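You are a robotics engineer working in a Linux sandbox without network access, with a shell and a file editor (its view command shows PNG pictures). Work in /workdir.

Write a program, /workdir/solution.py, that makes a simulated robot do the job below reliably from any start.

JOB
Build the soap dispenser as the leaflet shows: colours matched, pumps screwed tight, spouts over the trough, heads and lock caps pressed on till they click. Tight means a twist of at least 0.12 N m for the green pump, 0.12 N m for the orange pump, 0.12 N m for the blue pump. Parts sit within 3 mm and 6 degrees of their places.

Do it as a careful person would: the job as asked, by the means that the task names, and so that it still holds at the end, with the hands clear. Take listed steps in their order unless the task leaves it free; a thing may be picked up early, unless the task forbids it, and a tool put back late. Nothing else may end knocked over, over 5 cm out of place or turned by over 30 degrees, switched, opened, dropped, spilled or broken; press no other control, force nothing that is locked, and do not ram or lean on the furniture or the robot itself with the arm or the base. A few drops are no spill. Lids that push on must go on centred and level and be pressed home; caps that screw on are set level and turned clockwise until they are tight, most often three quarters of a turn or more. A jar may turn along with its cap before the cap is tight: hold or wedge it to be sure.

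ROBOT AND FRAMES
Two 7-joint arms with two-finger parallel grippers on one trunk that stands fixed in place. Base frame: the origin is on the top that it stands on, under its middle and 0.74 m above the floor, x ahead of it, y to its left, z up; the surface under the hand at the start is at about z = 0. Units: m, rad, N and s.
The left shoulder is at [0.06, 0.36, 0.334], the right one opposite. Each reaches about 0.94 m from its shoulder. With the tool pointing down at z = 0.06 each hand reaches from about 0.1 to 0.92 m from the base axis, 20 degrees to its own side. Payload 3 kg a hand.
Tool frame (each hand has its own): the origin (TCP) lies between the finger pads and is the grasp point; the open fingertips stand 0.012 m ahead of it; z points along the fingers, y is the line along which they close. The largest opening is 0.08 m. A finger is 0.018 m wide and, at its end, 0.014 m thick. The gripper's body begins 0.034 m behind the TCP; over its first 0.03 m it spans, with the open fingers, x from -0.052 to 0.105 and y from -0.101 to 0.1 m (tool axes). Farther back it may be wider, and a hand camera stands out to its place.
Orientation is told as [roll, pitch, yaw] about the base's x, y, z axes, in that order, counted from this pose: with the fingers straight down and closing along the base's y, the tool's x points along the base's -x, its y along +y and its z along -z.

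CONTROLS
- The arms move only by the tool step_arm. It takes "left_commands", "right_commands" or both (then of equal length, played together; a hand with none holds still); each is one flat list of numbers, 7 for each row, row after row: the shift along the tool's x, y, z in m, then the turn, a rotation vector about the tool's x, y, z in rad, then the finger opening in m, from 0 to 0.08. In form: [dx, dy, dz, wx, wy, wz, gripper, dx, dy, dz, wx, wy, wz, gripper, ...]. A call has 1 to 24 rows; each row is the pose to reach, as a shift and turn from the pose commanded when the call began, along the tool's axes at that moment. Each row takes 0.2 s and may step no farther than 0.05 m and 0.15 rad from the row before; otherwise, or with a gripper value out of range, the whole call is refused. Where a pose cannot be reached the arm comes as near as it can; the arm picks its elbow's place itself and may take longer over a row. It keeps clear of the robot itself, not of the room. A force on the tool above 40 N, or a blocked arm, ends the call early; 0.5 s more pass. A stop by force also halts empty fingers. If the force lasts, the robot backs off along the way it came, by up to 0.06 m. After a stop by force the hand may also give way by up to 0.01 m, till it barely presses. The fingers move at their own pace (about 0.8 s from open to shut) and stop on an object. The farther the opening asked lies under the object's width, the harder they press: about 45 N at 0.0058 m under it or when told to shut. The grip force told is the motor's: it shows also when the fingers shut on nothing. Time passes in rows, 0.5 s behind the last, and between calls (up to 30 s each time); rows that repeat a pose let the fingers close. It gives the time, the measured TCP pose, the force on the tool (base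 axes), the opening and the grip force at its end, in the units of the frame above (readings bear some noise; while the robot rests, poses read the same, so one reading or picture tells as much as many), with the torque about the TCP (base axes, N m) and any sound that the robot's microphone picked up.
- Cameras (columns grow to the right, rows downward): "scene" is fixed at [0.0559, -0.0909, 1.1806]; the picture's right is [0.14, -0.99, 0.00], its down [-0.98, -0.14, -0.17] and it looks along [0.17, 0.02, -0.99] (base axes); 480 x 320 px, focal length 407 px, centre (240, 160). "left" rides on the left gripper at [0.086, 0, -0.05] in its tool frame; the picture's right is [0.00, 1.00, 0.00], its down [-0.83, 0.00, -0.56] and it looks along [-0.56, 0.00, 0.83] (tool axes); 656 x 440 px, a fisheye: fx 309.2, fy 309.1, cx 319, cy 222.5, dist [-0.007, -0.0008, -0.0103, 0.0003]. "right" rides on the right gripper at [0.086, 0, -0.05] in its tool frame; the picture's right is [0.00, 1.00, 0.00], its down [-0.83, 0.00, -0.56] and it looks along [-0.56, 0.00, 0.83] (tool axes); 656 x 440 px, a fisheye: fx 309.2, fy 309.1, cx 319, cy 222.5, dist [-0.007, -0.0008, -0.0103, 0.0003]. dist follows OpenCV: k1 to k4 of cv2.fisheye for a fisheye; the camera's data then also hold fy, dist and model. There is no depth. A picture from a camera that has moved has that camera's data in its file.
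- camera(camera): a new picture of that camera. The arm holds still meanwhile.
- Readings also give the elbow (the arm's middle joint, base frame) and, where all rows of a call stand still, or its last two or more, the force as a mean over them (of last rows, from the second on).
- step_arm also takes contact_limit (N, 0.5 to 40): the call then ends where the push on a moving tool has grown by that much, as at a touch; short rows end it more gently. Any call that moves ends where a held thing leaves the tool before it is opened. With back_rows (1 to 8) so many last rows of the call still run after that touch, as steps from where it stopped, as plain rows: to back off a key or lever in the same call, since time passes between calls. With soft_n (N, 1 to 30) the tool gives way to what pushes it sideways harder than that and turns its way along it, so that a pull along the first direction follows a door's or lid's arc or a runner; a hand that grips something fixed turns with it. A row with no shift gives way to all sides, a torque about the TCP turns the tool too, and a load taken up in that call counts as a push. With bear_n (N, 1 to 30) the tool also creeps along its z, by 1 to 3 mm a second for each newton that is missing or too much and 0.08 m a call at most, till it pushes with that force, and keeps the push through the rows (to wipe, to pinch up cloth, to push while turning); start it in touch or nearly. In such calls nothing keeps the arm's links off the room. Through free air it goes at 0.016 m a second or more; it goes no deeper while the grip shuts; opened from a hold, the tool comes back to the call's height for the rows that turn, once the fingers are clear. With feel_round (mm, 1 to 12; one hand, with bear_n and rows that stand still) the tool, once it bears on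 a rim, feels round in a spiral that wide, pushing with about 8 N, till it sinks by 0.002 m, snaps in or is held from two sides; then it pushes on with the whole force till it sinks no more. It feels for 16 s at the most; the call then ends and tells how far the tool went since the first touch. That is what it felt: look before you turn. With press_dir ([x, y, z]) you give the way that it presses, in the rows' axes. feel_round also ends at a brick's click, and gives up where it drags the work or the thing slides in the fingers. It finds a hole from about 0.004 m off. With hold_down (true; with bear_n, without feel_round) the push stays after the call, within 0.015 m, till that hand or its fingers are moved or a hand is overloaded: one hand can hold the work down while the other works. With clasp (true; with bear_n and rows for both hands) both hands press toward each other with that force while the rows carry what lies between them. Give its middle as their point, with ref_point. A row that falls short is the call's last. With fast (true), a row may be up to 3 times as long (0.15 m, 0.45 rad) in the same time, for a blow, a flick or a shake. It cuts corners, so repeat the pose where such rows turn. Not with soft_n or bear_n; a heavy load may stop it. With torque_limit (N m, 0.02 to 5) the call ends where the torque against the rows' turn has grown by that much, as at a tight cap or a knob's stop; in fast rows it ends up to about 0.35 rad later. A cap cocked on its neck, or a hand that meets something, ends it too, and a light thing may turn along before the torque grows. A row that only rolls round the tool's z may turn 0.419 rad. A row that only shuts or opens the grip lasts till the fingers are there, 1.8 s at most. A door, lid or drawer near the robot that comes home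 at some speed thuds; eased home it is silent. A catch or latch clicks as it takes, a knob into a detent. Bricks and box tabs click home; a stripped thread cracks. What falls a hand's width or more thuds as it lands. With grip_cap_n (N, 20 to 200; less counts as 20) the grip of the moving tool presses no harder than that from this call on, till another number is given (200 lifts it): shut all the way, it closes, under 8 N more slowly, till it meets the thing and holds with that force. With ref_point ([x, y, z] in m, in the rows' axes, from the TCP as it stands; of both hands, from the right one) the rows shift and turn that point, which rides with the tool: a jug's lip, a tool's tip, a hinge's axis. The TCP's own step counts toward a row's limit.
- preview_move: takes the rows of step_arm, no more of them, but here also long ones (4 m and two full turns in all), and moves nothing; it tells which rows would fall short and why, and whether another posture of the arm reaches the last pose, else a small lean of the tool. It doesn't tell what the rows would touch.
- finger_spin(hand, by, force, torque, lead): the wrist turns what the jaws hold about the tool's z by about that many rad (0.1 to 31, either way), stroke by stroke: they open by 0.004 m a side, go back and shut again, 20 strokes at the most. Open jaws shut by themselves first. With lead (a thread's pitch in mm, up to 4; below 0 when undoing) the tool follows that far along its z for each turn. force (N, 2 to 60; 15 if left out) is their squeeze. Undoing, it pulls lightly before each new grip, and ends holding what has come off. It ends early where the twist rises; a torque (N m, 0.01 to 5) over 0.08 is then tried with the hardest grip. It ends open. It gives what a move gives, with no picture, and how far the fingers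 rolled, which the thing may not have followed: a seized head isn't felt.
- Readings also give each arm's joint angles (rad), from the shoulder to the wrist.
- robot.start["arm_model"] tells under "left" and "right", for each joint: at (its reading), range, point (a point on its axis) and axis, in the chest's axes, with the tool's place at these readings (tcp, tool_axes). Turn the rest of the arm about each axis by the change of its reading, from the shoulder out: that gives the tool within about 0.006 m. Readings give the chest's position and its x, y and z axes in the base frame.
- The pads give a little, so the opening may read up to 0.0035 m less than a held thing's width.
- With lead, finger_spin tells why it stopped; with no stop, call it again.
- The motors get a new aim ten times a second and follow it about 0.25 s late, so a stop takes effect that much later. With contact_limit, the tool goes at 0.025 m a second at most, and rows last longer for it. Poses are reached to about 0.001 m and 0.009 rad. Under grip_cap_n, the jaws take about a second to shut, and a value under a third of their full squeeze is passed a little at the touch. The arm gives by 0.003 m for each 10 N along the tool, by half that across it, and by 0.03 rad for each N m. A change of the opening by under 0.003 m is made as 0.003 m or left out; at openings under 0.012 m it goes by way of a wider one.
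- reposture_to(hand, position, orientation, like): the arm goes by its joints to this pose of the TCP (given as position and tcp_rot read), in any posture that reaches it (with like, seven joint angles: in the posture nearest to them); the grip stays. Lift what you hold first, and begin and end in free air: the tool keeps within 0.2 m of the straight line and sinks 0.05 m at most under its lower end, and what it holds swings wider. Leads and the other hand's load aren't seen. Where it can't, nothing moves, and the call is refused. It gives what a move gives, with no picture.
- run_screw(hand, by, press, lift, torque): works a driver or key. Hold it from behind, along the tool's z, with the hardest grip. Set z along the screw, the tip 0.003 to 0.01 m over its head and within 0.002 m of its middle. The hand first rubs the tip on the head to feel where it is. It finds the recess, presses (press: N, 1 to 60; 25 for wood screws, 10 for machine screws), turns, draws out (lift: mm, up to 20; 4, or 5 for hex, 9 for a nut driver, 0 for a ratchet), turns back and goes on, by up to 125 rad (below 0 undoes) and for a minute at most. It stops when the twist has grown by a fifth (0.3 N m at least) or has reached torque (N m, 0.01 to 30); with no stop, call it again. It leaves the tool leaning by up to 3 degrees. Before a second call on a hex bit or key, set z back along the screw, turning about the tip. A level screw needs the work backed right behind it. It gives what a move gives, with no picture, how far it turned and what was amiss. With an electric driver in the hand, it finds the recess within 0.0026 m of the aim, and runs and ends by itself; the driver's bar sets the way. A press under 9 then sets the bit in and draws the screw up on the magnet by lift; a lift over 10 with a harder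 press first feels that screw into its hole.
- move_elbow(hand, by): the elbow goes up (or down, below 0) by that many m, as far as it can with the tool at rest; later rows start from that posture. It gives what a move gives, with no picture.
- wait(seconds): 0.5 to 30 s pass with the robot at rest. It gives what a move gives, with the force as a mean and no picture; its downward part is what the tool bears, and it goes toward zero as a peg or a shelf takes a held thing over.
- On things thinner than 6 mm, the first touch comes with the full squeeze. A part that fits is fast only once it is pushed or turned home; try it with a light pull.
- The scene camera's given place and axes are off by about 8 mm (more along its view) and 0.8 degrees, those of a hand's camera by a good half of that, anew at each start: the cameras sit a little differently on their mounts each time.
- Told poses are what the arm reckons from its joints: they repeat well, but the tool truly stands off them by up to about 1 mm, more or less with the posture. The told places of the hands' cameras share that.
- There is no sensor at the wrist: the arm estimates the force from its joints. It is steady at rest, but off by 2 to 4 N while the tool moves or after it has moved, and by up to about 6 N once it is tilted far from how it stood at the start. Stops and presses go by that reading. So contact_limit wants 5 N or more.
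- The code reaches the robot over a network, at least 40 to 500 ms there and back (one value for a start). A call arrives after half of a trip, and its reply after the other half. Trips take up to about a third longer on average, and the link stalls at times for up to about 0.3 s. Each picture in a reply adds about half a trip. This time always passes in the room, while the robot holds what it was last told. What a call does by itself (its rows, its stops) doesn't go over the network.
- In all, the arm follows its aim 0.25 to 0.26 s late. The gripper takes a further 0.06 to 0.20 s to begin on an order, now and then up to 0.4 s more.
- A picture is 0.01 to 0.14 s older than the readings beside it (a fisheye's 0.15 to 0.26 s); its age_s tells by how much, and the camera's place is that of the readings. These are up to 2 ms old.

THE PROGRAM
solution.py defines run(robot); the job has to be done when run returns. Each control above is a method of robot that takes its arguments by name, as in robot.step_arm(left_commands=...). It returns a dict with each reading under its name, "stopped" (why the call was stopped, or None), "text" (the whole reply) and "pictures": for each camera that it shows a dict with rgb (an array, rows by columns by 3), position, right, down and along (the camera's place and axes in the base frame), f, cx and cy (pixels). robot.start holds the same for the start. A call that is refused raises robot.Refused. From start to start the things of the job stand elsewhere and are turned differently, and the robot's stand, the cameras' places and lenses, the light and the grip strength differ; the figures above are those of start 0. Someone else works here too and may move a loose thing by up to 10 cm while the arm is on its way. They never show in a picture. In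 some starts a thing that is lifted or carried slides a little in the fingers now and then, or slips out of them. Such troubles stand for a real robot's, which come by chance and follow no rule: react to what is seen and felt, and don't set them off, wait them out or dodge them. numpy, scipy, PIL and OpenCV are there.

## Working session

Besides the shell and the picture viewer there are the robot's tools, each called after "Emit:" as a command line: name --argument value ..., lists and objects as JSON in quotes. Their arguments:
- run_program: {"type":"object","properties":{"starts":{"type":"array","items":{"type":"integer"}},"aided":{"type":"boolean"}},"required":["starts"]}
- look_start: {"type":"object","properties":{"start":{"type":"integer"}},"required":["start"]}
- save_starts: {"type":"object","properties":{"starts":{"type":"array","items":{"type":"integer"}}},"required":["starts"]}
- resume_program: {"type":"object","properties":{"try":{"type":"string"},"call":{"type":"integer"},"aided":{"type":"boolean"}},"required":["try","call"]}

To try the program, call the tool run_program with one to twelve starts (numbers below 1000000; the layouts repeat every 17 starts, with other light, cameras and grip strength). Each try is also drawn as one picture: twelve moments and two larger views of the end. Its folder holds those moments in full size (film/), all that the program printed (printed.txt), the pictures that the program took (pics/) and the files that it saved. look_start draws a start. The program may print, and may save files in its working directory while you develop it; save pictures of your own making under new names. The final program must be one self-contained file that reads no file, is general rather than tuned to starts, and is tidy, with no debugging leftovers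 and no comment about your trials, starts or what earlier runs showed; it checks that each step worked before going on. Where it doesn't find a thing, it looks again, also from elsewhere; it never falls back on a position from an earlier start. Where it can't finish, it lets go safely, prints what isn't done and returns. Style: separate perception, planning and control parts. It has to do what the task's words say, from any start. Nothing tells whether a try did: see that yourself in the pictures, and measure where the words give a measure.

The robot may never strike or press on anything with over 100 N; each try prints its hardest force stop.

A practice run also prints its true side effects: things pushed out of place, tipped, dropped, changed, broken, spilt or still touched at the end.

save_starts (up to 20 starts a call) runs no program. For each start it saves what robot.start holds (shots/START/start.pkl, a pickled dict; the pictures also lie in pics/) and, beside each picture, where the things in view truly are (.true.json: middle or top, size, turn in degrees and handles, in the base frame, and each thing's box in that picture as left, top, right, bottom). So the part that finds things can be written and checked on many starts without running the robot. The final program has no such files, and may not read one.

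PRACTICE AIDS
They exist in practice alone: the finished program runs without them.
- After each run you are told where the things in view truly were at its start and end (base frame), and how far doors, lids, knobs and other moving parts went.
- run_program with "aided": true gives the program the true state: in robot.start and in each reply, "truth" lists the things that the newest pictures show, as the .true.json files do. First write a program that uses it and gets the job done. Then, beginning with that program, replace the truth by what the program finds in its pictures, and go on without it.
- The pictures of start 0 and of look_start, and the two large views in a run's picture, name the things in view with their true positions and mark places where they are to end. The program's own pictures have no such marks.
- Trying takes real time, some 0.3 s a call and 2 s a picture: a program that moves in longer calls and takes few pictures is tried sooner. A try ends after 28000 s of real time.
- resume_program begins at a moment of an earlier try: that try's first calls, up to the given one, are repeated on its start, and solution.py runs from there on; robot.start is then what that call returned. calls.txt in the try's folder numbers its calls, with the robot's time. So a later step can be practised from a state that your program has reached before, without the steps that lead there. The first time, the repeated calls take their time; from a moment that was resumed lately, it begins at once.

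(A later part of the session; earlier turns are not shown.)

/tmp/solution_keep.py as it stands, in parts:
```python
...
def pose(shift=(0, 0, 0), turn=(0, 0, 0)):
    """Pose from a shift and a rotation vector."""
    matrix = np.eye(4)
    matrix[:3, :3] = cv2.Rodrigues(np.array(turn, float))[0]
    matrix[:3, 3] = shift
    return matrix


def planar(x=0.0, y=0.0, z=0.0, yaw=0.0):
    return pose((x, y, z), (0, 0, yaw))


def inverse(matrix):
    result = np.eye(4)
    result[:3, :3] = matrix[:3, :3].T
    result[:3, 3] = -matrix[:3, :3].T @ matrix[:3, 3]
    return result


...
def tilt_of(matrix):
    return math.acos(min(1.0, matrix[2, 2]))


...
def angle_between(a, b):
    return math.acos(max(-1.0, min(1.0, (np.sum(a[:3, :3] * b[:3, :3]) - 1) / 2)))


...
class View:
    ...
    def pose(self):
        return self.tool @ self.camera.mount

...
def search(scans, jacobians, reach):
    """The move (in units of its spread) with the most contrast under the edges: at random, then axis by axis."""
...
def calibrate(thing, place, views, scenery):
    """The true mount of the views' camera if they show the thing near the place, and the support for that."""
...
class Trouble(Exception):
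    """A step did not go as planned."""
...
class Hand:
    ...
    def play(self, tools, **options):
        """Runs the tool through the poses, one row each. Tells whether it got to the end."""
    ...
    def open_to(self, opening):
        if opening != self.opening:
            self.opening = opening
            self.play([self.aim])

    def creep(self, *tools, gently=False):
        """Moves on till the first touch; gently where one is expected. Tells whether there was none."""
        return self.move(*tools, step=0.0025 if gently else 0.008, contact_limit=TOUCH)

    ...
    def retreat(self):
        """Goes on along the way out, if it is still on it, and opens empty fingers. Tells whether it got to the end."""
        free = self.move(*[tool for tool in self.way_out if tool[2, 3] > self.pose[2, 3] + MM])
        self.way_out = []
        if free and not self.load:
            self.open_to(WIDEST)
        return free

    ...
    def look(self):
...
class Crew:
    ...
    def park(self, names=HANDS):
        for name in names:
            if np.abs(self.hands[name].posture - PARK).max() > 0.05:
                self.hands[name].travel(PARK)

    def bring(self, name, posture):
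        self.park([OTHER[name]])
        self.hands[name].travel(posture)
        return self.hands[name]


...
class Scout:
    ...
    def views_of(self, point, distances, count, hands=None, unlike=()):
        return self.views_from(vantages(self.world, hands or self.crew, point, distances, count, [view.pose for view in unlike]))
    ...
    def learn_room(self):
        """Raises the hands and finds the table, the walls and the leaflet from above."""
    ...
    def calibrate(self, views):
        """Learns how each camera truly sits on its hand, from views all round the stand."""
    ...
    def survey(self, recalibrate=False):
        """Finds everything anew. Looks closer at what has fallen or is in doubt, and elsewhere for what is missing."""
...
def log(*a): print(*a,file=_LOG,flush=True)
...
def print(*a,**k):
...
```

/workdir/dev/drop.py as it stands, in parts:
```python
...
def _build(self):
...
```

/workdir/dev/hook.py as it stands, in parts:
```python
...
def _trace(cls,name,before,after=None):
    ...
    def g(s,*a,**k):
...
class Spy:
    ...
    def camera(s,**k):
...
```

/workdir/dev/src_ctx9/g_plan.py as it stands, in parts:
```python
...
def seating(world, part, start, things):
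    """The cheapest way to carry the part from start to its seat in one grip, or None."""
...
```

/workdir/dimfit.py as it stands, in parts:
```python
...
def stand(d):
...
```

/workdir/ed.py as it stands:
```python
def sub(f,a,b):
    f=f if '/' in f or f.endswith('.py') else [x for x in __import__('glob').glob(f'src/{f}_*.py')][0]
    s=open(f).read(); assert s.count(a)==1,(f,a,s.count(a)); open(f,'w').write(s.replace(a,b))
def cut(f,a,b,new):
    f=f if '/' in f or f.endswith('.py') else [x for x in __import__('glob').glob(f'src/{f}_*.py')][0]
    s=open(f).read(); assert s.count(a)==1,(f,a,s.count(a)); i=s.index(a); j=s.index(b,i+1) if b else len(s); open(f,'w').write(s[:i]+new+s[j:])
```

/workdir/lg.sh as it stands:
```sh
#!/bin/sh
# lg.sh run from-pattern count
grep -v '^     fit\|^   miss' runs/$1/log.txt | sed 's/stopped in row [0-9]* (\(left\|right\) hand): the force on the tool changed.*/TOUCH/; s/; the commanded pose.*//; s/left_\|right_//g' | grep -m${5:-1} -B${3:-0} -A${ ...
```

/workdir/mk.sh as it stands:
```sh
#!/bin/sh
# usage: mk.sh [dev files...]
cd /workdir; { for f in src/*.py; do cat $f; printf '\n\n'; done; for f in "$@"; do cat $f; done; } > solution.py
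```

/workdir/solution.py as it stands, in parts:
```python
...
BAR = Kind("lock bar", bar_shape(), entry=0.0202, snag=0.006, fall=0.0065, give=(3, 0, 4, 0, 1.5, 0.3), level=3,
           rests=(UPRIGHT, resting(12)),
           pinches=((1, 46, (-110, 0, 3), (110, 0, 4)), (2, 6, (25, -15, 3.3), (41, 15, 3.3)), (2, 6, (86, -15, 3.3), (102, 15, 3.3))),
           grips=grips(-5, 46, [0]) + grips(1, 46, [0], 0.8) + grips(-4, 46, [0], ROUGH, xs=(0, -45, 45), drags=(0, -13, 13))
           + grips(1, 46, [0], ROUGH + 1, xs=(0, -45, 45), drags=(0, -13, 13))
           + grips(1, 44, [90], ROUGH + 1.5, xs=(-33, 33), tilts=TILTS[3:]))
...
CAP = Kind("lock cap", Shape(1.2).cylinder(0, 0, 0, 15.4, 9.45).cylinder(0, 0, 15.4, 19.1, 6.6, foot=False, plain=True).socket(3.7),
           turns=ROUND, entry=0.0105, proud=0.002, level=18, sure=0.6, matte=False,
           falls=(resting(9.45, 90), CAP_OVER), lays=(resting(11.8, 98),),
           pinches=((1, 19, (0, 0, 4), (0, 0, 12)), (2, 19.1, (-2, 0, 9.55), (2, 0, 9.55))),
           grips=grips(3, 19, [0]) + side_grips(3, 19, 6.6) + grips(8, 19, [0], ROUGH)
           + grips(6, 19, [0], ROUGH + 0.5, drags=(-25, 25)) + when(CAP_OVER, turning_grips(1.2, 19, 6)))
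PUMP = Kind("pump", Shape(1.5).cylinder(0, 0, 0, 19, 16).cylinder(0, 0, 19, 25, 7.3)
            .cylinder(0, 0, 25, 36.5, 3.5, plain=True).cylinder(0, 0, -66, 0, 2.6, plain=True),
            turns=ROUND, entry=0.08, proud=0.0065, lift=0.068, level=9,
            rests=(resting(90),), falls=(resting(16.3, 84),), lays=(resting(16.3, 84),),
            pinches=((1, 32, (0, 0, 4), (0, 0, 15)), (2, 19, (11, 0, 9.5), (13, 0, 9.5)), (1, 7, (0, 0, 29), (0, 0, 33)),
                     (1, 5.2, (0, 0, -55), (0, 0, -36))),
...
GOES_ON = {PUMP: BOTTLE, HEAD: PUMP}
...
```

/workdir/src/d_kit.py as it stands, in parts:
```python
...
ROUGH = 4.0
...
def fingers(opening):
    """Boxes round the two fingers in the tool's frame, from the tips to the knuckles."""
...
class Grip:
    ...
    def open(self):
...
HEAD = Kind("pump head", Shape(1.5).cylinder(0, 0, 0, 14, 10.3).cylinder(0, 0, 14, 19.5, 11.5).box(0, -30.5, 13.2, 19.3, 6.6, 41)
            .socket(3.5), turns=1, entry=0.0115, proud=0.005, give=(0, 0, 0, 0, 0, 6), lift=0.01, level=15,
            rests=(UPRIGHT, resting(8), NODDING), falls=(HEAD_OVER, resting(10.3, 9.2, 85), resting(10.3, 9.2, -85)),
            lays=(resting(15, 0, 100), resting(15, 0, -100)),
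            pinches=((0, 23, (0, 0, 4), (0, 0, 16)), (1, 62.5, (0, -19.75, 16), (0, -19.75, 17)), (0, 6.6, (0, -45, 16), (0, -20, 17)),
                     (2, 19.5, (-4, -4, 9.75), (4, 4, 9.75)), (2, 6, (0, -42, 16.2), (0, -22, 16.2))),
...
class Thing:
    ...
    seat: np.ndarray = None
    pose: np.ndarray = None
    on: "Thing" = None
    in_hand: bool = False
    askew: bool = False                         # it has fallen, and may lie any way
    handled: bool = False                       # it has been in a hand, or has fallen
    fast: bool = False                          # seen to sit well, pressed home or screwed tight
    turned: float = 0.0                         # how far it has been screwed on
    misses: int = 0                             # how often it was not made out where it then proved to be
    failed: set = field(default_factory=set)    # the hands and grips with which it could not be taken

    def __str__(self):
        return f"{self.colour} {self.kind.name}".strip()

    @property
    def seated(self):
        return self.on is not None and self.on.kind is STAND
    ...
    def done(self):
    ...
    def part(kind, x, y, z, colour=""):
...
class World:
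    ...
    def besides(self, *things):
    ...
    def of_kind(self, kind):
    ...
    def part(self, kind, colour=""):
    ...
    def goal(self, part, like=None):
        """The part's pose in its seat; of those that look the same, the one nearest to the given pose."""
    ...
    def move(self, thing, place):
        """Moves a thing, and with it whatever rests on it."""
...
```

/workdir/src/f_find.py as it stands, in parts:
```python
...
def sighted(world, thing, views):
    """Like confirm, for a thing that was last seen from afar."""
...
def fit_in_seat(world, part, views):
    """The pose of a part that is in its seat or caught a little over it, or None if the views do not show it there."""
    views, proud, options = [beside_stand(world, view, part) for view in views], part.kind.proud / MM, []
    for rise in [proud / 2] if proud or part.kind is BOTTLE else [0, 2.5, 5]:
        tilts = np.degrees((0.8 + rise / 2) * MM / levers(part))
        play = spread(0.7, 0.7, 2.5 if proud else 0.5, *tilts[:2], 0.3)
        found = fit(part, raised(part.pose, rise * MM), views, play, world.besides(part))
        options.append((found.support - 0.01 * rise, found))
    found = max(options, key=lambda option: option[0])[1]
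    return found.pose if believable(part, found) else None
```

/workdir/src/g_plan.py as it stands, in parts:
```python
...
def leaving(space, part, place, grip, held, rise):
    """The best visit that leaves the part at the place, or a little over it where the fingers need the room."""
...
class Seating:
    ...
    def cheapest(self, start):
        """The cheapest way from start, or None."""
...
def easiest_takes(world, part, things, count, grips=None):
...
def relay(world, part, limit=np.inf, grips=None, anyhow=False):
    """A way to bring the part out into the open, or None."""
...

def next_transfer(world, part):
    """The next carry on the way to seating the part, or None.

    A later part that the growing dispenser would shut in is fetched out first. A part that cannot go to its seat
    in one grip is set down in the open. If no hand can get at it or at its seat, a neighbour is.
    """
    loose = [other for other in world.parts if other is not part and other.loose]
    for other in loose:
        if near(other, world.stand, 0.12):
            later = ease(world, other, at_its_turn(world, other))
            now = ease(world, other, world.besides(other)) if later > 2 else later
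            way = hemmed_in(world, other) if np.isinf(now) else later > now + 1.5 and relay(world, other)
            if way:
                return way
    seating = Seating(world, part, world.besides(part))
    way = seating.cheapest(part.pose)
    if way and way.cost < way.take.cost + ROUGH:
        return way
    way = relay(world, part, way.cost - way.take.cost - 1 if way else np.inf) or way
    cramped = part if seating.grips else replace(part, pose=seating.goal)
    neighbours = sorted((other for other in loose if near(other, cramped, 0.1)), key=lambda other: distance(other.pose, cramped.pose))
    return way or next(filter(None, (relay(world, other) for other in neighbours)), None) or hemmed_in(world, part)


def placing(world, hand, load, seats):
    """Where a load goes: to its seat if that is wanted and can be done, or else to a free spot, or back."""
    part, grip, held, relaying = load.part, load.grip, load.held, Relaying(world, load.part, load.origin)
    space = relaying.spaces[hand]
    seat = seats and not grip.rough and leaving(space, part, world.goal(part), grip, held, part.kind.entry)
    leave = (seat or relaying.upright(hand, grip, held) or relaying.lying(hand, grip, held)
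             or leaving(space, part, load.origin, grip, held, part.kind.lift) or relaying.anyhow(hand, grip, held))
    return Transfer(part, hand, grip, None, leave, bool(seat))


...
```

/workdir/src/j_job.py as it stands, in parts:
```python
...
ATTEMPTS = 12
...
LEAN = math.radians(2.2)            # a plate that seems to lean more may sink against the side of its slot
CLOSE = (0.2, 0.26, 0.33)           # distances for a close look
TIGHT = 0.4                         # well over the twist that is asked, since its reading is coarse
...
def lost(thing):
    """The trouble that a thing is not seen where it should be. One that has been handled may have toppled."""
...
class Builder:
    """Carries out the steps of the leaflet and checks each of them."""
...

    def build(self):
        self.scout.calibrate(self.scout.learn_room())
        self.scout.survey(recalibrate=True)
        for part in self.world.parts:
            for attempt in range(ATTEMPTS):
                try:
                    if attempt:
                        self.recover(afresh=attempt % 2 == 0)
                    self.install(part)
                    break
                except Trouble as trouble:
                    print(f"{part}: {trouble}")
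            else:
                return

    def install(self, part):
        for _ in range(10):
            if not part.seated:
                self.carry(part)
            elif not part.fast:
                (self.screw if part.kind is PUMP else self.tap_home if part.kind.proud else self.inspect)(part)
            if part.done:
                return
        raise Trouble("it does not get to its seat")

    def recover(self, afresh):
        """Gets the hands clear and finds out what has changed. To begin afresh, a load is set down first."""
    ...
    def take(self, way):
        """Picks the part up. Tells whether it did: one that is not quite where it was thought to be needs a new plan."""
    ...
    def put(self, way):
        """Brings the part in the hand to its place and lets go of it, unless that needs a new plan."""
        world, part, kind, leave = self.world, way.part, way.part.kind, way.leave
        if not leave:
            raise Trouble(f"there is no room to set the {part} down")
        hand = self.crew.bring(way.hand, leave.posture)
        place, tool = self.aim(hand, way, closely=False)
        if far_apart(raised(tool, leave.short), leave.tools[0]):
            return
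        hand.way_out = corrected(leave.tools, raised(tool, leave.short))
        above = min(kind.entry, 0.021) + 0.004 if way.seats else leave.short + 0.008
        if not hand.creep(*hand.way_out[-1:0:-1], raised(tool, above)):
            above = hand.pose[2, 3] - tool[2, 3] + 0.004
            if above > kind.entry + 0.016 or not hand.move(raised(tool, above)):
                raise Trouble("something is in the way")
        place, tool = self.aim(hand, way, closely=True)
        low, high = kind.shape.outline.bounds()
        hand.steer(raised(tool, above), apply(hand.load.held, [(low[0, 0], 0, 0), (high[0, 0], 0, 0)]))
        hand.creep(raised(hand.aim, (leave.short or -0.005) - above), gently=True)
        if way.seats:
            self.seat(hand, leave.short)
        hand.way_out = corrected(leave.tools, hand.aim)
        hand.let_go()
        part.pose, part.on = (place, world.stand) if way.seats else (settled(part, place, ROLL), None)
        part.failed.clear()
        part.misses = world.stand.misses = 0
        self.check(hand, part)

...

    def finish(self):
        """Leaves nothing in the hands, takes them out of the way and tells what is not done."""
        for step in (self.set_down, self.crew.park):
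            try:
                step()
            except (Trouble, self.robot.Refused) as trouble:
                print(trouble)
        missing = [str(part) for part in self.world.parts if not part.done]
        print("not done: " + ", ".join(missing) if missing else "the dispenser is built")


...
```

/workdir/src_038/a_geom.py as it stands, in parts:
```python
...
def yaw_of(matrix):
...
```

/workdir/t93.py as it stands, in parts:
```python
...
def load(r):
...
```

Emit:
resume_program --try "042_start96" --call 974 --aided true

```text
start 96: the program ran to its end; ended at 2001 s after 33 calls; force stops 0; side effects: none; picture: runs/044_start96/film.png
truly, at the start (base frame, m): dispenser stand middle [0.335, -0.043, 0.054], turned -90.0 degrees; green square bottle middle [0.438, 0.453, 0.051], turned -146.0 degrees; green name plate middle [0.205, 0.188, 0.022], turned -100.0 degrees; orange square bottle middle [0.341, 0.188, 0.051], turned -162.0 degrees; blue square bottle middle [0.424, 0.139, 0.051], turned -164.0 degrees; lock bar middle [0.459, -0.055, 0.015], turned -87.0 degrees; drip trough middle [0.127, 0.101, 0.009], turned 90.0 degrees; green pump middle [0.379, -0.442, 0.076], turned -113.0 degrees; green pump head middle [0.124, -0.164, 0.01], turned -82.0 degrees; orange pump middle [0.432, -0.313, 0.076], turned -113.0 degrees; orange pump head middle [0.233, -0.364, 0.008], turned -137.0 degrees; blue pump middle [0.406, -0.378, 0.076], turned -113.0 degrees; blue pump head middle [0.195, -0.26, 0.01], turned 10.0 degrees; lock cap middle [0.195, -0.037, 0.01], turned -126.0 degrees; lock cap middle [0.226, -0.098, 0.01], turned -135.0 degrees; pump rest middle [0.406, -0.378, 0.045], turned -113.0 degrees
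truly, at the end (base frame, m): dispenser stand middle [0.333, -0.045, 0.054], turned -91.0 degrees; green square bottle middle [0.361, 0.021, 0.061], turned 179.0 degrees; green name plate middle [0.326, 0.021, 0.026], turned -91.0 degrees; orange square bottle middle [0.36, -0.045, 0.061], turned 179.0 degrees; orange name plate middle [0.324, -0.046, 0.026], turned 89.0 degrees; blue square bottle middle [0.359, -0.112, 0.061], turned 89.0 degrees; blue name plate middle [0.322, -0.111, 0.026], turned 89.0 degrees; lock bar middle [0.36, -0.045, 0.095], turned -91.0 degrees; drip trough middle [0.296, -0.045, 0.019], turned -91.0 degrees; green pump middle [0.361, 0.021, 0.086], turned -21.0 degrees; green pump head middle [0.161, 0.03, 0.01], turned 71.0 degrees; orange pump middle [0.36, -0.045, 0.086], turned -98.0 degrees; orange pump head middle [0.34, -0.045, 0.138], turned -90.0 degrees; blue pump middle [0.359, -0.112, 0.087], turned -65.0 degrees; blue pump head middle [0.419, -0.096, 0.01], turned -98.0 degrees; lock cap middle [0.361, 0.067, 0.108], turned -142.0 degrees
[('dispenser stand', -91.0, [0.333, -0.045, 0.054]), ('green pump', -14.0, [0.361, 0.02, 0.086]), ('green pump head', 71.0, [0.161, 0.03, 0.01]), ('orange pump', -98.0, [0.36, -0.046, 0.086]), ('orange pump head', -97.0, [0.34, -0.043, 0.138]), ('blue pump', -65.0, [0.359, -0.112, 0.087]), ('blue pump head', -98.0, [0.419, -0.096, 0.01])]
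orange pump head w 0.0219 [ 0.17 -0.55  0.18]
[ 0.21 -0.51  0.19] 1.6649140885866547 
[ 0.15 -0.44  0.1 ] 3.485338553753914 
[ 0.12 -0.44  0.12] 5.079122402186978 
[ 0.15 -0.47  0.06] 6.858552793869753 
[('dispenser stand', -91.0, [0.333, -0.045, 0.054]), ('green pump', -14.0, [0.361, 0.02, 0.086]), ('green pump head', 71.0, [0.161, 0.03, 0.01]), ('orange pump', -98.0, [0.36, -0.045, 0.086]), ('orange pump head', -90.0, [0.34, -0.045, 0.138]), ('blue pump', -65.0, [0.359, -0.112, 0.087]), ('blue pump head', -98.0, [0.419, -0.096, 0.01])]
green pump head w 0.0057 [ 0.   -0.07  0.21]
[-0.23 -0.08  0.17] 1.8584947170156119 
[-0.29  0.09  0.07] 3.518402496438077 
[-0.25  0.23  0.15] 5.067560425171773 
[-0.14 -0.02  0.07] 6.841494467852251 
[('dispenser stand', -91.0, [0.333, -0.045, 0.054]), ('green pump', -21.0, [0.361, 0.021, 0.086]), ('green pump head', 71.0, [0.161, 0.03, 0.01]), ('orange pump', -98.0, [0.36, -0.045, 0.086]), ('orange pump head', -90.0, [0.34, -0.045, 0.138]), ('blue pump', -65.0, [0.359, -0.112, 0.087]), ('blue pump head', -98.0, [0.419, -0.096, 0.01])]
```

```bash
cd /workdir; python - <<'E'
import glob,pickle,re
for r in ('runs/042_start96','runs/042_start90'):
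    vs=sorted(glob.glob(r+'/v*.pkl'),key=lambda f:-int(re.search(r'v(\d+).pkl',f)[1]))[:8]
    for f in vs[::-1][-3:]:
        print(f,[(t['name'],t['yaw'],t['centre'][2]) for t in pickle.load(open(f,'rb')).get('truth') or [] if 'pump' in t['name'] and 'rest' not in t['name']])
E
W=170 ./lg.sh 042_start96 "take orange pump head" 0 16 1; cat runs/042_start96/printed.txt; grep -c . runs/042_start90/calls.txt; cat runs/042_start{87,90,93}/printed.txt
```

```text
runs/042_start96/v156.pkl [('green pump', -38.0, 0.086), ('green pump head', -91.0, 0.136), ('orange pump', -98.0, 0.086), ('orange pump head', -97.0, 0.136), ('blue pump', -83.0, 0.086), ('blue pump head', -92.0, 0.191)]
runs/042_start96/v157.pkl [('green pump', -38.0, 0.086), ('green pump head', -91.0, 0.136), ('orange pump', -98.0, 0.086), ('orange pump head', -97.0, 0.136), ('blue pump', -83.0, 0.086), ('blue pump head', -91.0, 0.152)]
runs/042_start96/v158.pkl [('green pump', -38.0, 0.086), ('green pump head', -91.0, 0.136), ('orange pump', -98.0, 0.086), ('orange pump head', -97.0, 0.136), ('blue pump', -82.0, 0.086), ('blue pump head', -91.0, 0.136)]
runs/042_start90/v139.pkl [('green pump', -70.0, 0.086), ('green pump head', -62.0, 0.136), ('orange pump', -116.0, 0.086), ('orange pump head', -60.0, 0.136), ('blue pump', -116.0, 0.086), ('blue pump head', -61.0, 0.186)]
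runs/042_start90/v140.pkl [('green pump', -70.0, 0.086), ('green pump head', -62.0, 0.136), ('orange pump', -116.0, 0.086), ('orange pump head', -60.0, 0.136), ('blue pump', -116.0, 0.086), ('blue pump head', -61.0, 0.153)]
runs/042_start90/v141.pkl [('green pump', -70.0, 0.086), ('green pump head', -62.0, 0.136), ('orange pump', -116.0, 0.086), ('orange pump head', -60.0, 0.136), ('blue pump', -114.0, 0.086), ('blue pump head', -61.0, 0.136)]
== t=1762.5 cpu=207 take orange pump head right grip#23 1.5+1.6+0.1 
       orange pump head True T[-3.3, -0.9, 1.0] yaw2.9 tilt24/20
       orange pump head True T[-3.9, -0.9, -0.9] yaw4.6 tilt24/19
   took True w=0.0224
   REFUSED right from [0.047, -0.361, -0.178, -2.637, -1.997, 3.208, -1.302] to [0.213, -0.175, -0.089, -2.478, -1.217, 2.738, -0.455] other [-0.0, -0.55, 0.0, -1.75, 0.0
   hand v151 before T[-5.5, 0.5, -1.4] yaw-9.0 tilt16/0 after T[-2.8, -0.1, -1.4] yaw-1.2 tilt16/0 d=[0.1 -0.0 -0.0|-0.0 -0.0 -7.8]
       stand True T[-1.8, -2.1, 0.5] yaw0.5 tilt0/0
   hand v152 before T[-2.9, 0.6, -1.6] yaw-1.4 tilt16/0 after T[-2.9, 0.6, -1.6] yaw-1.5 tilt16/0 d=[-0.0 0.0 0.0|0.0 0.0 0.0]
       stand True T[-1.8, -2.1, 0.5] yaw0.3 tilt0/0
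       orange pump False T[2.0, 1.9, 0.3] yaw0.0 tilt0/0
     t=1825.8 z=165.3 F=[-0.6  0.  -0.7] Tz=0.06 w=0.0221  TOUCH
   touch [0.3 0.1 13.9|0.2 -0.1 -0.2] short=0
     t=1830.9 z=159.9 F=[-0.8  0.9 -0.3] Tz=0.18 w=0.0221  stopped in row 5 (right hand): it sank and bears again, or is held from two sides
     t=1852.3 z=153.3 F=[-1.3  1.3 21.6] Tz=0.19 w=0.0213 snap 
   seated [0.1 -2.7 1.9|-0.2 0.0 -0.5] fast=True
== t=1860.2 cpu=216 take blue pump head left grip#3 0.6+0.7+0.1 
       blue pump head True T[-0.7, -1.6, 0.0] yaw-1.0 tilt0/0
green name plate: it does not sit well
orange name plate: it does not sit well
the dispenser is built
885
the dispenser is built
lock bar: it does not go into its seat
the dispenser is built
the dispenser is built
```

```bash
cd /workdir; sed -i 's/042_start96/042_start90/' dev/e21.py; ./mk.sh dev/e21.py
```

```text
(no output)
```

Emit:
resume_program --try "042_start90" --call 884 --aided true

```text
start 90: the program ran to its end; ended at 1631 s after 35 calls; force stops 2, the hardest at 56 N; side effects: none; picture: runs/045_start90/film.png
truly, at the start (base frame, m): dispenser stand middle [0.204, -0.088, 0.054], turned -61.0 degrees; green square bottle middle [0.391, 0.218, 0.051], turned 84.0 degrees; green name plate middle [0.21, 0.159, 0.022], turned -91.0 degrees; orange square bottle middle [0.348, 0.117, 0.051], turned 59.0 degrees; orange name plate middle [0.21, 0.229, 0.022], turned -91.0 degrees; blue square bottle middle [0.511, 0.249, 0.051], turned 176.0 degrees; blue name plate middle [0.211, 0.299, 0.022], turned -91.0 degrees; lock bar middle [0.427, -0.059, 0.015], turned -72.0 degrees; drip trough middle [0.275, 0.33, 0.009], turned -92.0 degrees; green pump middle [0.384, -0.428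, 0.076], turned -84.0 degrees; green pump head middle [0.228, -0.413, 0.018], turned 7.0 degrees; orange pump middle [0.369, -0.289, 0.076], turned -84.0 degrees; orange pump head middle [0.377, -0.51, 0.01], turned 82.0 degrees; blue pump middle [0.376, -0.359, 0.076], turned -84.0 degrees; blue pump head middle [0.487, -0.315, 0.01], turned -133.0 degrees; lock cap middle [0.16, 0.088, 0.01], turned -108.0 degrees
truly, at the end (base frame, m): dispenser stand middle [0.241, -0.238, 0.054], turned -84.0 degrees; green square bottle middle [0.26, -0.17, 0.061], turned 96.0 degrees; green name plate middle [0.226, -0.173, 0.026], turned -84.0 degrees; orange square bottle middle [0.266, -0.235, 0.061], turned 6.0 degrees; orange name plate middle [0.232, -0.239, 0.026], turned 96.0 degrees; blue square bottle middle [0.272, -0.301, 0.062], turned 95.0 degrees; blue name plate middle [0.238, -0.304, 0.026], turned 96.0 degrees; lock bar middle [0.265, -0.235, 0.102], turned 94.0 degrees; drip trough middle [0.205, -0.241, 0.019], turned 96.0 degrees; green pump middle [0.26, -0.17, 0.088], turned 28.0 degrees; green pump head middle [0.213, -0.468, 0.009], turned -81.0 degrees; orange pump middle [0.175, -0.039, 0.016], turned -55.0 degrees; orange pump head middle [0.144, -0.084, 0.011], turned -54.0 degrees; blue pump middle [0.406, -0.171, 0.013], turned 72.0 degrees; blue pump head middle [0.208, -0.13, 0.019], turned 7.0 degrees; lock cap middle [0.256, -0.123, 0.108], turned -118.0 degrees
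[('dispenser stand', -84.0, [0.241, -0.238, 0.054]), ('green pump', 28.0, [0.26, -0.17, 0.088]), ('green pump head', -81.0, [0.213, -0.468, 0.009]), ('orange pump', -55.0, [0.175, -0.039, 0.016]), ('orange pump head', -54.0, [0.144, -0.084, 0.011]), ('blue pump', 72.0, [0.406, -0.171, 0.013]), ('blue pump head', 7.0, [0.208, -0.13, 0.019])]
orange pump head w 0.0 [-0.08  0.02 -0.01]
[-0.22 -0.07  0.01] 1.7139189176315137 
[-0.15  0.05  0.03] 3.2590848357822453 
[-0.08 -0.05 -0.04] 5.149105320003772 
[ 0.08  0.07 -0.04] 6.810371522231204 
[('dispenser stand', -84.0, [0.241, -0.238, 0.054]), ('green pump', 28.0, [0.26, -0.17, 0.088]), ('green pump head', -81.0, [0.213, -0.468, 0.009]), ('orange pump', -55.0, [0.175, -0.039, 0.016]), ('orange pump head', -54.0, [0.144, -0.084, 0.011]), ('blue pump', 72.0, [0.406, -0.171, 0.013]), ('blue pump head', 7.0, [0.208, -0.13, 0.019])]
green pump head w 0.0 [-0.27 -0.02 -0.02]
[-0.13  0.02 -0.08] 1.9035459166967081 
[-0.2   0.06 -0.06] 3.2669640355341976 
[-0.07 -0.18 -0.04] 5.090320243224621 
[-0.02 -0.01  0.  ] 6.75310973463064 
[('dispenser stand', -84.0, [0.241, -0.238, 0.054]), ('green pump', 28.0, [0.26, -0.17, 0.088]), ('green pump head', -81.0, [0.213, -0.468, 0.009]), ('orange pump', -55.0, [0.175, -0.039, 0.016]), ('orange pump head', -54.0, [0.144, -0.084, 0.011]), ('blue pump', 72.0, [0.406, -0.171, 0.013]), ('blue pump head', 7.0, [0.208, -0.13, 0.019])]
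```

```bash
cd /workdir; python - <<'E'
from ed import *
sub('g','''    way = seating.cheapest(part.pose)
    if way and way.cost < way.take.cost + ROUGH:
        return way
    way = relay(world, part, way.cost - way.take.cost - 1 if way else np.inf) or way
''','''    way, crooked = seating.cheapest(part.pose), sits_crooked(part, part.pose)
    if way and way.cost < way.take.cost + ROUGH and not crooked:
        return way
    way = relay(world, part, way.cost - way.take.cost - 1 if way and not crooked else np.inf) or way
''')
sub('g','''def next_transfer(world, part):''','''def sits_crooked(part, origin):
    """A head that is taken from a tilted rest may sit crooked in the fingers. It is better stood upright first."""
    return part.kind is HEAD and tilt_of(origin) > 0.15 and part.relays < 4


def next_transfer(world, part):''')
sub('g','''    seat = seats and not grip.rough and leaving(space, part, world.goal(part), grip, held, part.kind.entry)
''','''    seats = seats and not grip.rough and not sits_crooked(part, load.origin)
    seat = seats and leaving(space, part, world.goal(part), grip, held, part.kind.entry)
''')
sub('d','''    misses: int = 0 ''','''    relays: int = 0                             # how often it has been set down on the way to its seat
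    misses: int = 0 ''')
sub('j','''        part.misses = world.stand.misses = 0
''','''        part.relays += not way.seats
        part.misses = world.stand.misses = 0
''')
E
cat > dev/e22.py <<'E'
_fin=Builder.finish
def _fin2(b):
    w=b.world; robot=b.robot
    def truth():
        T=robot.camera(camera='scene').get('truth'); print([(t['name'],t['yaw'],t['centre'][2]) for t in T if 'pump' in t['name'] or 'stand' in t['name']])
    b.crew.park(); truth()
    for head,turn in ((w.part(HEAD,'orange'),0.12),(w.part(HEAD,'green'),-0.12)):
        way=easiest_takes(w,head,w.besides(head),4,HEAD.fine_grips)[0]; tools=way.take.tools; g=way.grip
        h=b.crew.bring(way.hand,way.take.posture); h.open_to(g.open); h.creep(*tools[::-1]); h.open_to(0); print(head,'w',h.width,h.torque)
        for k in range(4):
            h.play([head.pose@planar(yaw=turn/4)@inverse(head.pose)@h.aim]*2); print(h.torque,np.degrees(angle_between(h.pose,tools[0])),h.stopped)
        h.open_to(g.open); h.way_out=tools; h.retreat(); b.crew.park(); truth()
    _fin(b)
Builder.finish=_fin2
E
./mk.sh dev/hook.py dev/e22.py
```

```text
(no output)
```

Emit:
run_program --starts '[96]' --aided true

```text
start 96: the program ran to its end; ended at 1859 s after 934 calls; force stops 1, the hardest at 40 N; side effects: none; picture: runs/046_start96/film.png
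truly, at the start (base frame, m): dispenser stand middle [0.335, -0.043, 0.054], turned -90.0 degrees; green square bottle middle [0.438, 0.453, 0.051], turned -146.0 degrees; green name plate middle [0.205, 0.188, 0.022], turned -100.0 degrees; orange square bottle middle [0.341, 0.188, 0.051], turned -162.0 degrees; blue square bottle middle [0.424, 0.139, 0.051], turned -164.0 degrees; lock bar middle [0.459, -0.055, 0.015], turned -87.0 degrees; drip trough middle [0.127, 0.101, 0.009], turned 90.0 degrees; green pump middle [0.379, -0.442, 0.076], turned -113.0 degrees; green pump head middle [0.124, -0.164, 0.01], turned -82.0 degrees; orange pump middle [0.432, -0.313, 0.076], turned -113.0 degrees; orange pump head middle [0.233, -0.364, 0.008], turned -137.0 degrees; blue pump middle [0.406, -0.378, 0.076], turned -113.0 degrees; blue pump head middle [0.195, -0.26, 0.01], turned 10.0 degrees; lock cap middle [0.195, -0.037, 0.01], turned -126.0 degrees; lock cap middle [0.226, -0.098, 0.01], turned -135.0 degrees; pump rest middle [0.406, -0.378, 0.045], turned -113.0 degrees
truly, at the end (base frame, m): dispenser stand middle [0.335, -0.043, 0.054], turned -90.0 degrees; green square bottle middle [0.362, 0.023, 0.061], turned 178.0 degrees; green name plate middle [0.325, 0.024, 0.026], turned -90.0 degrees; orange square bottle middle [0.362, -0.043, 0.061], turned -179.0 degrees; orange name plate middle [0.325, -0.043, 0.026], turned -90.0 degrees; blue square bottle middle [0.362, -0.11, 0.061], turned 90.0 degrees; blue name plate middle [0.326, -0.11, 0.026], turned 90.0 degrees; lock bar middle [0.362, -0.043, 0.095], turned -90.0 degrees; drip trough middle [0.299, -0.043, 0.019], turned -90.0 degrees; green pump middle [0.362, 0.023, 0.086],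 turned -38.0 degrees; green pump head middle [0.342, 0.025, 0.136], turned -96.0 degrees; orange pump middle [0.362, -0.043, 0.086], turned -7.0 degrees; orange pump head middle [0.342, -0.046, 0.136], turned -83.0 degrees; blue pump middle [0.362, -0.11, 0.086], turned -98.0 degrees; blue pump head middle [0.342, -0.11, 0.136], turned -89.0 degrees; lock cap middle [0.362, 0.07, 0.108], turned -51.0 degrees
[('dispenser stand', -90.0, 0.054), ('green pump', -37.0, 0.086), ('green pump head', -90.0, 0.136), ('orange pump', -8.0, 0.086), ('orange pump head', -90.0, 0.136), ('blue pump', -98.0, 0.086), ('blue pump head', -89.0, 0.136)]
orange pump head w 0.0224 [ 0.28 -0.35  0.02]
[ 0.25 -0.33 -0.03] 1.5344145323155514 
[ 0.24 -0.36  0.  ] 3.308283707601399 
[ 0.31 -0.39  0.  ] 5.027668652850099 
[ 0.28 -0.35 -0.02] 6.8024894815114765 
[('dispenser stand', -90.0, 0.054), ('green pump', -37.0, 0.086), ('green pump head', -90.0, 0.136), ('orange pump', -7.0, 0.086), ('orange pump head', -83.0, 0.136), ('blue pump', -98.0, 0.086), ('blue pump head', -89.0, 0.136)]
green pump head w 0.0224 [-0.26  0.    0.08]
[-0.36  0.05  0.13] 1.6823406755047892 
[-0.3  -0.03  0.04] 3.1701952124692085 
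[-0.16  0.06  0.08] 5.174744376160114 
[-0.12  0.02  0.09] 6.72143811698804 
[('dispenser stand', -90.0, 0.054), ('green pump', -38.0, 0.086), ('green pump head', -96.0, 0.136), ('orange pump', -7.0, 0.086), ('orange pump head', -83.0, 0.136), ('blue pump', -98.0, 0.086), ('blue pump head', -89.0, 0.136)]
the dispenser is built
```

```bash
cd /workdir; python - <<'E'
from ed import *
cut('j','''    def build(self):''','''    def install(self, part):''','''    def build(self):
        self.scout.calibrate(self.scout.learn_room())
        self.scout.survey(recalibrate=True)
        if all(self.persist(self.install, part) for part in self.world.parts):
            for head in self.world.of_kind(HEAD):
                self.persist(self.point_spout, head)

    def persist(self, step, part):
        """Does a step with a part, and after a trouble again. Tells whether it got done."""
        for attempt in range(ATTEMPTS):
            try:
                if attempt:
                    self.recover(afresh=attempt % 2 == 0)
                step(part)
                return True
            except Trouble as trouble:
                print(f"{part}: {trouble}")
        return False

''')
sub('j','''    def finish(self):''','''    def point_spout(self, head):
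        """Looks whether the spout points over the trough, and swivels the head on its pump till it does."""
        world, head.fast = self.world, False
        for _ in range(3):
            views = self.scout.views_of(head.pose[:3, 3], CLOSE, 2)
            if not views or not sighted(world, world.stand, views):
                raise lost(world.stand)
            place = fit_in_seat(world, head, views)
            if place is None:
                head.misses += 1
                raise Trouble("it is not seen on its pump")
            swivel = yaw_of(inverse(world.goal(head)) @ place)
            head.pose, head.fast = world.goal(head) @ planar(yaw=swivel), abs(swivel) < SWIVEL
            if head.fast:
                return
            self.turn_on_pump(head, -swivel)
        raise Trouble("its spout does not point over the trough")

    def turn_on_pump(self, head, turn):
        ways = easiest_takes(self.world, head, self.world.besides(head), 4, HEAD.fine_grips)
        if not ways:
            raise Trouble("no hand can get at it")
        way, turned = ways[0], head.pose @ planar(yaw=turn)
        hand = self.crew.bring(way.hand, way.take.posture)
        if not sighted(self.world, self.world.stand, [hand.look()]):
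            raise lost(self.world.stand)
        hand.open_to(way.grip.open)
        hand.way_out = way.take.tools
        if hand.creep(*hand.way_out[::-1]):
            hand.open_to(0)
            hand.move(turned @ inverse(head.pose) @ hand.aim)
            hand.open_to(way.grip.open)
            head.pose = turned
        hand.retreat()

    def finish(self):''')
sub('j','''CLOSE = (0.2''','''SWIVEL = math.radians(3)            # a spout that points farther aside is turned
CLOSE = (0.2''')
sub('f','''*tilts[:2], 0.3)''','''*tilts[:2], 5 if part.kind is HEAD else 0.3)''')
E
cat src/a_geom.py | sed -n 1,103p; cat dev/drop.py
```

```text
"""Builds the three-bottle soap dispenser of the leaflet with two arms and their hand cameras.

Parts of the program: geometry, shapes of the kit, perception, planning, control, and the job itself.
All lengths are in metres, all poses are 4 x 4 matrices in the base frame unless said otherwise.
"""
import copy
import functools
import itertools
import math
from dataclasses import dataclass, field, replace

import cv2
import numpy as np
from scipy import ndimage
from scipy.sparse import csgraph
from scipy.spatial.transform import Rotation

HANDS = ("left", "right")
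OTHER = {"left": "right", "right": "left"}
COLOURS = ("green", "orange", "blue")
MM = 0.001
RANDOM = np.random.default_rng(0)


# ======================================================================================
# Geometry
# ======================================================================================

def pose(shift=(0, 0, 0), turn=(0, 0, 0)):
    """Pose from a shift and a rotation vector."""
    matrix = np.eye(4)
    matrix[:3, :3] = cv2.Rodrigues(np.array(turn, float))[0]
    matrix[:3, 3] = shift
    return matrix


def planar(x=0.0, y=0.0, z=0.0, yaw=0.0):
    return pose((x, y, z), (0, 0, yaw))


def inverse(matrix):
    result = np.eye(4)
    result[:3, :3] = matrix[:3, :3].T
    result[:3, 3] = -matrix[:3, :3].T @ matrix[:3, 3]
    return result


def apply(matrix, points):
    return np.asarray(points) @ matrix[:3, :3].T + matrix[:3, 3]


def shifted(matrix, shift):
    result = matrix.copy()
    result[:3, 3] += shift
    return result


def raised(matrix, height):
    return shifted(matrix, (0, 0, height))


def turn_of(matrix):
    return Rotation.from_matrix(matrix[:3, :3]).as_rotvec()


def yaw_of(matrix):
    return math.atan2(matrix[1, 0], matrix[0, 0])


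def tilt_of(matrix):
    return math.acos(min(1.0, matrix[2, 2]))


def wrap(angle, period=2 * math.pi):
    return (angle + period / 2) % period - period / 2


def distance(a, b):
    return float(np.linalg.norm(a[:3, 3] - b[:3, 3]))


def angle_between(a, b):
    return math.acos(max(-1.0, min(1.0, (np.sum(a[:3, :3] * b[:3, :3]) - 1) / 2)))


def between(a, b, shares):
    """The poses that lie the given shares of the straight way from a to b."""
    turn, shift = turn_of(inverse(a) @ b), b[:3, 3] - a[:3, 3]
    return [shifted(a @ pose(turn=share * turn), share * shift) for share in shares]


def spread(x=0.0, y=0.0, z=0.0, roll=0.0, pitch=0.0, yaw=0.0):
    """How far a pose may be off, in millimetres and degrees."""
    return np.r_[MM * np.array([x, y, z]), np.radians([roll, pitch, yaw])]


def unit(vectors):
    return vectors / (np.linalg.norm(vectors, axis=-1, keepdims=True) + 1e-12)


TOOL_DOWN = pose(turn=(0, math.pi, 0))



# ---- practice only: open the fingers now and then in mid carry
DROP={}; ATTEMPTS=5
_run=run
def run(robot):
    rng=np.random.default_rng(int(sum(int(p['rgb'].sum()) for p in robot.start['pictures'].values())))
    for group in DROP_GROUPS: DROP[int(rng.choice(group))]=int(rng.integers(0,3))
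    log('inject',DROP); _run(robot)
def _due(s):
    k=s.load and s.world.parts.index(s.load.part)
    return k if s.load and k in DROP else None
_sw=Hand.swing
def _sw2(s,posture,split=True):
    k=_due(s)
    if k is not None:
        DROP[k]-=1
        if DROP[k]<0:
            del DROP[k]; log(f'   INJECT {s.load.part} {show(s.load.part.pose)}')
            s.robot.step_arm(**{f'{s.name}_commands':[0,0,0,0,0,0,0.08]*3}); s.play([s.aim]*6)
    _sw(s,posture,split)
Hand.swing=_sw2
_aim=Builder.aim
def _aim2(s,hand,way,closely):
    if _due(hand) is not None: DROP[_due(hand)]=0; hand.swing(hand.posture)
    return _aim(s,hand,way,closely)
Builder.aim=_aim2
def _build(self):
    self.scout.calibrate(self.scout.learn_room()); self.scout.survey(recalibrate=True); trouble=None
    for part in self.world.parts:
        if part.kind in GOES_ON and not self.world.part(GOES_ON[part.kind],part.colour).done: continue
        if part.kind in (CAP,PUMP) and not self.world.part(BAR).done: continue
        for attempt in range(ATTEMPTS):
            try:
                if trouble: self.recover(afresh=attempt%2==0)
                trouble=None; self.install(part); break
            except Trouble as t: trouble=t; print(f'{part}: {t}')
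Builder.build=_build
DROP_GROUPS=[[0,1,2],[3,7],[4,5,6],[8,9],[10,11,12],[13,14,15]]
```

```bash
cd /workdir; python - <<'E'
from ed import *
sub('j','''        way, turned = ways[0], head.pose @ planar(yaw=turn)
        hand = self.crew.bring(way.hand, way.take.posture)
        if not sighted(self.world, self.world.stand, [hand.look()]):
            raise lost(self.world.stand)
        hand.open_to(way.grip.open)
        hand.way_out = way.take.tools
        if hand.creep(*hand.way_out[::-1]):
            hand.open_to(0)
            hand.move(turned @ inverse(head.pose) @ hand.aim)
            hand.open_to(way.grip.open)
            head.pose = turned
''','''        way, believed = ways[0], head.pose
        hand = self.crew.bring(way.hand, way.take.posture)
        if not sighted(self.world, self.world.stand, [hand.look()]):
            raise lost(self.world.stand)
        hand.open_to(way.grip.open)
        hand.way_out = [head.pose @ inverse(believed) @ tool for tool in way.take.tools]
        if hand.creep(*hand.way_out[::-1]):
            hand.open_to(0)
            hand.move(head.pose @ planar(yaw=turn) @ inverse(head.pose) @ hand.aim)
            hand.open_to(way.grip.open)
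            head.pose = head.pose @ planar(yaw=turn)
''')
E
cat > t135.py <<'E'
import re,glob,pickle,numpy as np
# natural + injected drops: where it left, where it was found
for f in sorted(glob.glob('runs/0[34]*/log.txt')):
    L=open(f).read().split('\n')
    for i,l in enumerate(L):
        m=re.match(r'!! .*: the (.*) has slipped',l)
        if not m: continue
        inj=any('INJECT' in x for x in L[i-3:i])
        if inj or not ('cap' in m[1] or 'head' in m[1] or 'plate' in m[1]): continue
        k=next((re.match(r'locate (\d+)',x) for x in L[i:] if x.startswith('locate')),None)
        if not k: continue
        d=pickle.load(open(f[:-7]+f'locate{k[1]}.pkl','rb'))
        for j in d['before']['askew']:
            a,b=d['before']['things'][6+j][0],d['after']['things'][6+j][0]
            z=re.search(r'z=(\S+)',L[i-1])
            if (j in(8,9) and 'cap' in m[1]) or (j>12 and 'head' in m[1]) or (j<3 and 'plate' in m[1]): print(f[5:16],m[1],z and z[1],(a[:2,3]*1e3).round(),(b[:3,3]*1e3).round(),round(np.linalg.norm((a-b)[:2,3])*1e3))
E
python t135.py
```

```text
033_start47 green name plate 73.7 [181. 703.] [180. 701.   2.] 2
033_start47 blue name plate 183.6 [316. 125.] [383. 132.   2.] 67
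037_start58 blue name plate 193.2 [328. 166.] [318. 157.  15.] 14
037_start60 green name plate 98.7 [426. 447.] [382. 559.   2.] 120
037_start60 green name plate 27.6 [458. 447.] [453. 450.   2.] 6
037_start60 green name plate 65.7 [439. 447.] [509. 465.   2.] 72
037_start60 green name plate 99.5 [438. 448.] [488. 447.   2.] 50
037_start60 blue name plate 223.2 [380. 241.] [408. 249.   2.] 29
037_start60 blue name plate 355.5 [593. -87.] [ 586. -169.    2.] 82
037_start60 blue name plate 148.6 [ 567. -145.] [ 569. -154.    2.] 9
038_start66 green name plate 61.3 [ 308. -113.] [ 280. -106.   14.] 29
038_start66 blue pump head 88.9 [ 114. -103.] [ 114. -111.    0.] 9
038_start73 blue pump head 140.2 [ 518. -346.] [ 592. -462.    0.] 138
039_start77 green name plate 190.9 [270. 441.] [215. 641.   0.] 208
042_start89 orange name plate 163.9 [256. 181.] [260. 171.  10.] 11
042_start89 lock cap 203.9 [ 250. -152.] [ 148. -326.   19.] 202
042_start91 green pump head 94.6 [582.  42.] [581.  38.   5.] 4
042_start91 green pump head 127.8 [ 583. -134.] [ 604. -116.   10.] 28
042_start91 green pump head 96.9 [ 601. -119.] [ 596. -130.    2.] 13
042_start95 green name plate 164.1 [313. -62.] [269. -63.  10.] 44
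```

```bash
cd /workdir; python - <<'E'
from ed import *
cut('dev/drop.py','def _build(self):','DROP_GROUPS=','''def _build(self):
    self.scout.calibrate(self.scout.learn_room()); self.scout.survey(recalibrate=True); trouble=None
    for part in self.world.parts:
        if part.kind in GOES_ON and not self.world.part(GOES_ON[part.kind],part.colour).done: continue
        if part.kind in (CAP,PUMP) and not self.world.part(BAR).done: continue
        for attempt in range(ATTEMPTS):
            try:
                if trouble: self.recover(afresh=attempt%2==0)
                trouble=None; self.install(part); break
            except Trouble as t: trouble=t; print(f'{part}: {t}')
    for head in self.world.of_kind(HEAD):
        if head.done and not trouble: self.persist(self.point_spout,head)
Builder.build=_build
''')
E
cat >> dev/hook.py <<'E'
_trace(Builder,'turn_on_pump',lambda s,h,t:f'== t={CLK[0]} swivel {h} {np.degrees(t):.1f}')
E
cat > dev/twist.py <<'E'
DROP_GROUPS=[[13],[14]]
_aim3=Builder.aim
def _aim4(s,hand,way,closely):
    place,tool=_aim3(s,hand,way,closely)
    if way.seats and closely and way.part.kind is HEAD:
        tool=place@planar(yaw={'green':0.16,'orange':-0.07,'blue':-0.2}[way.part.colour])@inverse(hand.load.held)
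    return place,tool
Builder.aim=_aim4
E
./mk.sh dev/hook.py dev/drop.py dev/twist.py; python -c "import ast;ast.parse(open('solution.py').read())"
```

```text
(no output)
```

Emit:
run_program --starts '[97,98]' --aided true

```text
start 97: the program ran to its end; ended at 1814 s after 875 calls; force stops 0; side effects: none; picture: runs/047_start97/film.png
truly, at the start (base frame, m): dispenser stand middle [0.28, -0.239, 0.054], turned -85.0 degrees; green square bottle middle [0.254, -0.053, 0.051], turned 15.0 degrees; green name plate middle [0.083, -0.098, 0.022], turned -99.0 degrees; orange square bottle middle [0.395, 0.16, 0.051], turned -103.0 degrees; orange name plate middle [0.093, -0.029, 0.022], turned -99.0 degrees; blue square bottle middle [0.302, 0.187, 0.051], turned -36.0 degrees; blue name plate middle [0.104, 0.04, 0.022], turned -99.0 degrees; lock bar middle [0.424, -0.221, 0.015], turned -95.0 degrees; drip trough middle [0.486, 0.036, 0.009], turned -101.0 degrees; green pump middle [0.369, -0.576, 0.076], turned -94.0 degrees; green pump head middle [0.128, -0.19, 0.01], turned 173.0 degrees; orange pump middle [0.378, -0.436, 0.076], turned -94.0 degrees; orange pump head middle [0.476, -0.511, 0.01], turned 141.0 degrees; blue pump middle [0.374, -0.506, 0.076], turned -94.0 degrees; blue pump head middle [0.361, -0.707, 0.01], turned -172.0 degrees; lock cap middle [0.461, -0.381, 0.01], turned -127.0 degrees
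truly, at the end (base frame, m): 
lock bar: the lock bar has slipped out of the fingers
lock bar: it does not go into its seat
lock bar: the lock bar has slipped out of the fingers
lock bar: it does not go into its seat
lock bar: the lock bar has slipped out of the fingers
not done: lock bar, lock cap, lock cap, green pump, orange pump, blue pump, green pump head, orange pump head, blue pump head

start 98: the program ran to its end; ended at 3278 s after 1670 calls; force stops 1, the hardest at 40 N; side effects: none; picture: runs/047_start98/film.png
truly, at the start (base frame, m): dispenser stand middle [0.294, 0.168, 0.054], turned -88.0 degrees; green square bottle middle [0.447, 0.514, 0.051], turned 83.0 degrees; green name plate middle [0.218, 0.394, 0.022], turned -92.0 degrees; orange square bottle middle [0.382, 0.438, 0.051], turned 113.0 degrees; orange name plate middle [0.221, 0.464, 0.022], turned -92.0 degrees; blue square bottle middle [0.108, 0.54, 0.051], turned -24.0 degrees; blue name plate middle [0.223, 0.534, 0.022], turned -92.0 degrees; lock bar middle [0.456, 0.214, 0.015], turned -96.0 degrees; drip trough middle [0.334, 0.648, 0.009], turned 88.0 degrees; green pump middle [0.359, -0.242, 0.076], turned -87.0 degrees; green pump head middle [0.481, -0.156, 0.01], turned 10.0 degrees; orange pump middle [0.351, -0.102, 0.076], turned -87.0 degrees; orange pump head middle [0.323, -0.322, 0.01], turned 78.0 degrees; blue pump middle [0.355, -0.172, 0.076], turned -87.0 degrees; blue pump head middle [0.167, -0.014, 0.01], turned 135.0 degrees; lock cap middle [0.185, 0.208, 0.01], turned -41.0 degrees
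truly, at the end (base frame, m): dispenser stand middle [0.294, 0.168, 0.054], turned -88.0 degrees; green square bottle middle [0.318, 0.235, 0.061], turned 2.0 degrees; green name plate middle [0.282, 0.233, 0.026], turned 92.0 degrees; orange name plate middle [0.286, 0.167, 0.026], turned -88.0 degrees; blue square bottle middle [0.324, 0.103, 0.061], turned -177.0 degrees; blue name plate middle [0.288, 0.102, 0.026], turned 92.0 degrees; lock bar middle [0.32, 0.169, 0.095], turned -88.0 degrees; drip trough middle [0.258, 0.166, 0.019], turned 93.0 degrees; green pump middle [0.318, 0.235, 0.086], turned -85.0 degrees; green pump head middle [0.734, -0.129, 0.01], turned 3.0 degrees; orange pump middle [0.321, 0.169, 0.086], turned -38.0 degrees; orange pump head middle [0.301, 0.168, 0.136], turned -87.0 degrees; blue pump middle [0.324, 0.103, 0.086], turned -53.0 degrees; blue pump head middle [0.303, 0.102, 0.136], turned -87.0 degrees; lock cap middle [0.316, 0.282, 0.109], turned -22.0 degrees; lock cap middle [0.325, 0.056, 0.108], turned -157.0 degrees
green name plate: the green name plate is not seen where it should be
trough: the stand is not seen where it should be
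lock bar: it does not go into its seat
lock bar: it does not go into its seat
green pump head: the green pump head is not seen where it should be
green pump head: the green pump head has slipped out of the fingers
green pump head: no hand can get at it
green pump head: no hand can get at it
green pump head: no hand can get at it
orange pump head: the orange pump head has slipped out of the fingers
not done: green pump head
```

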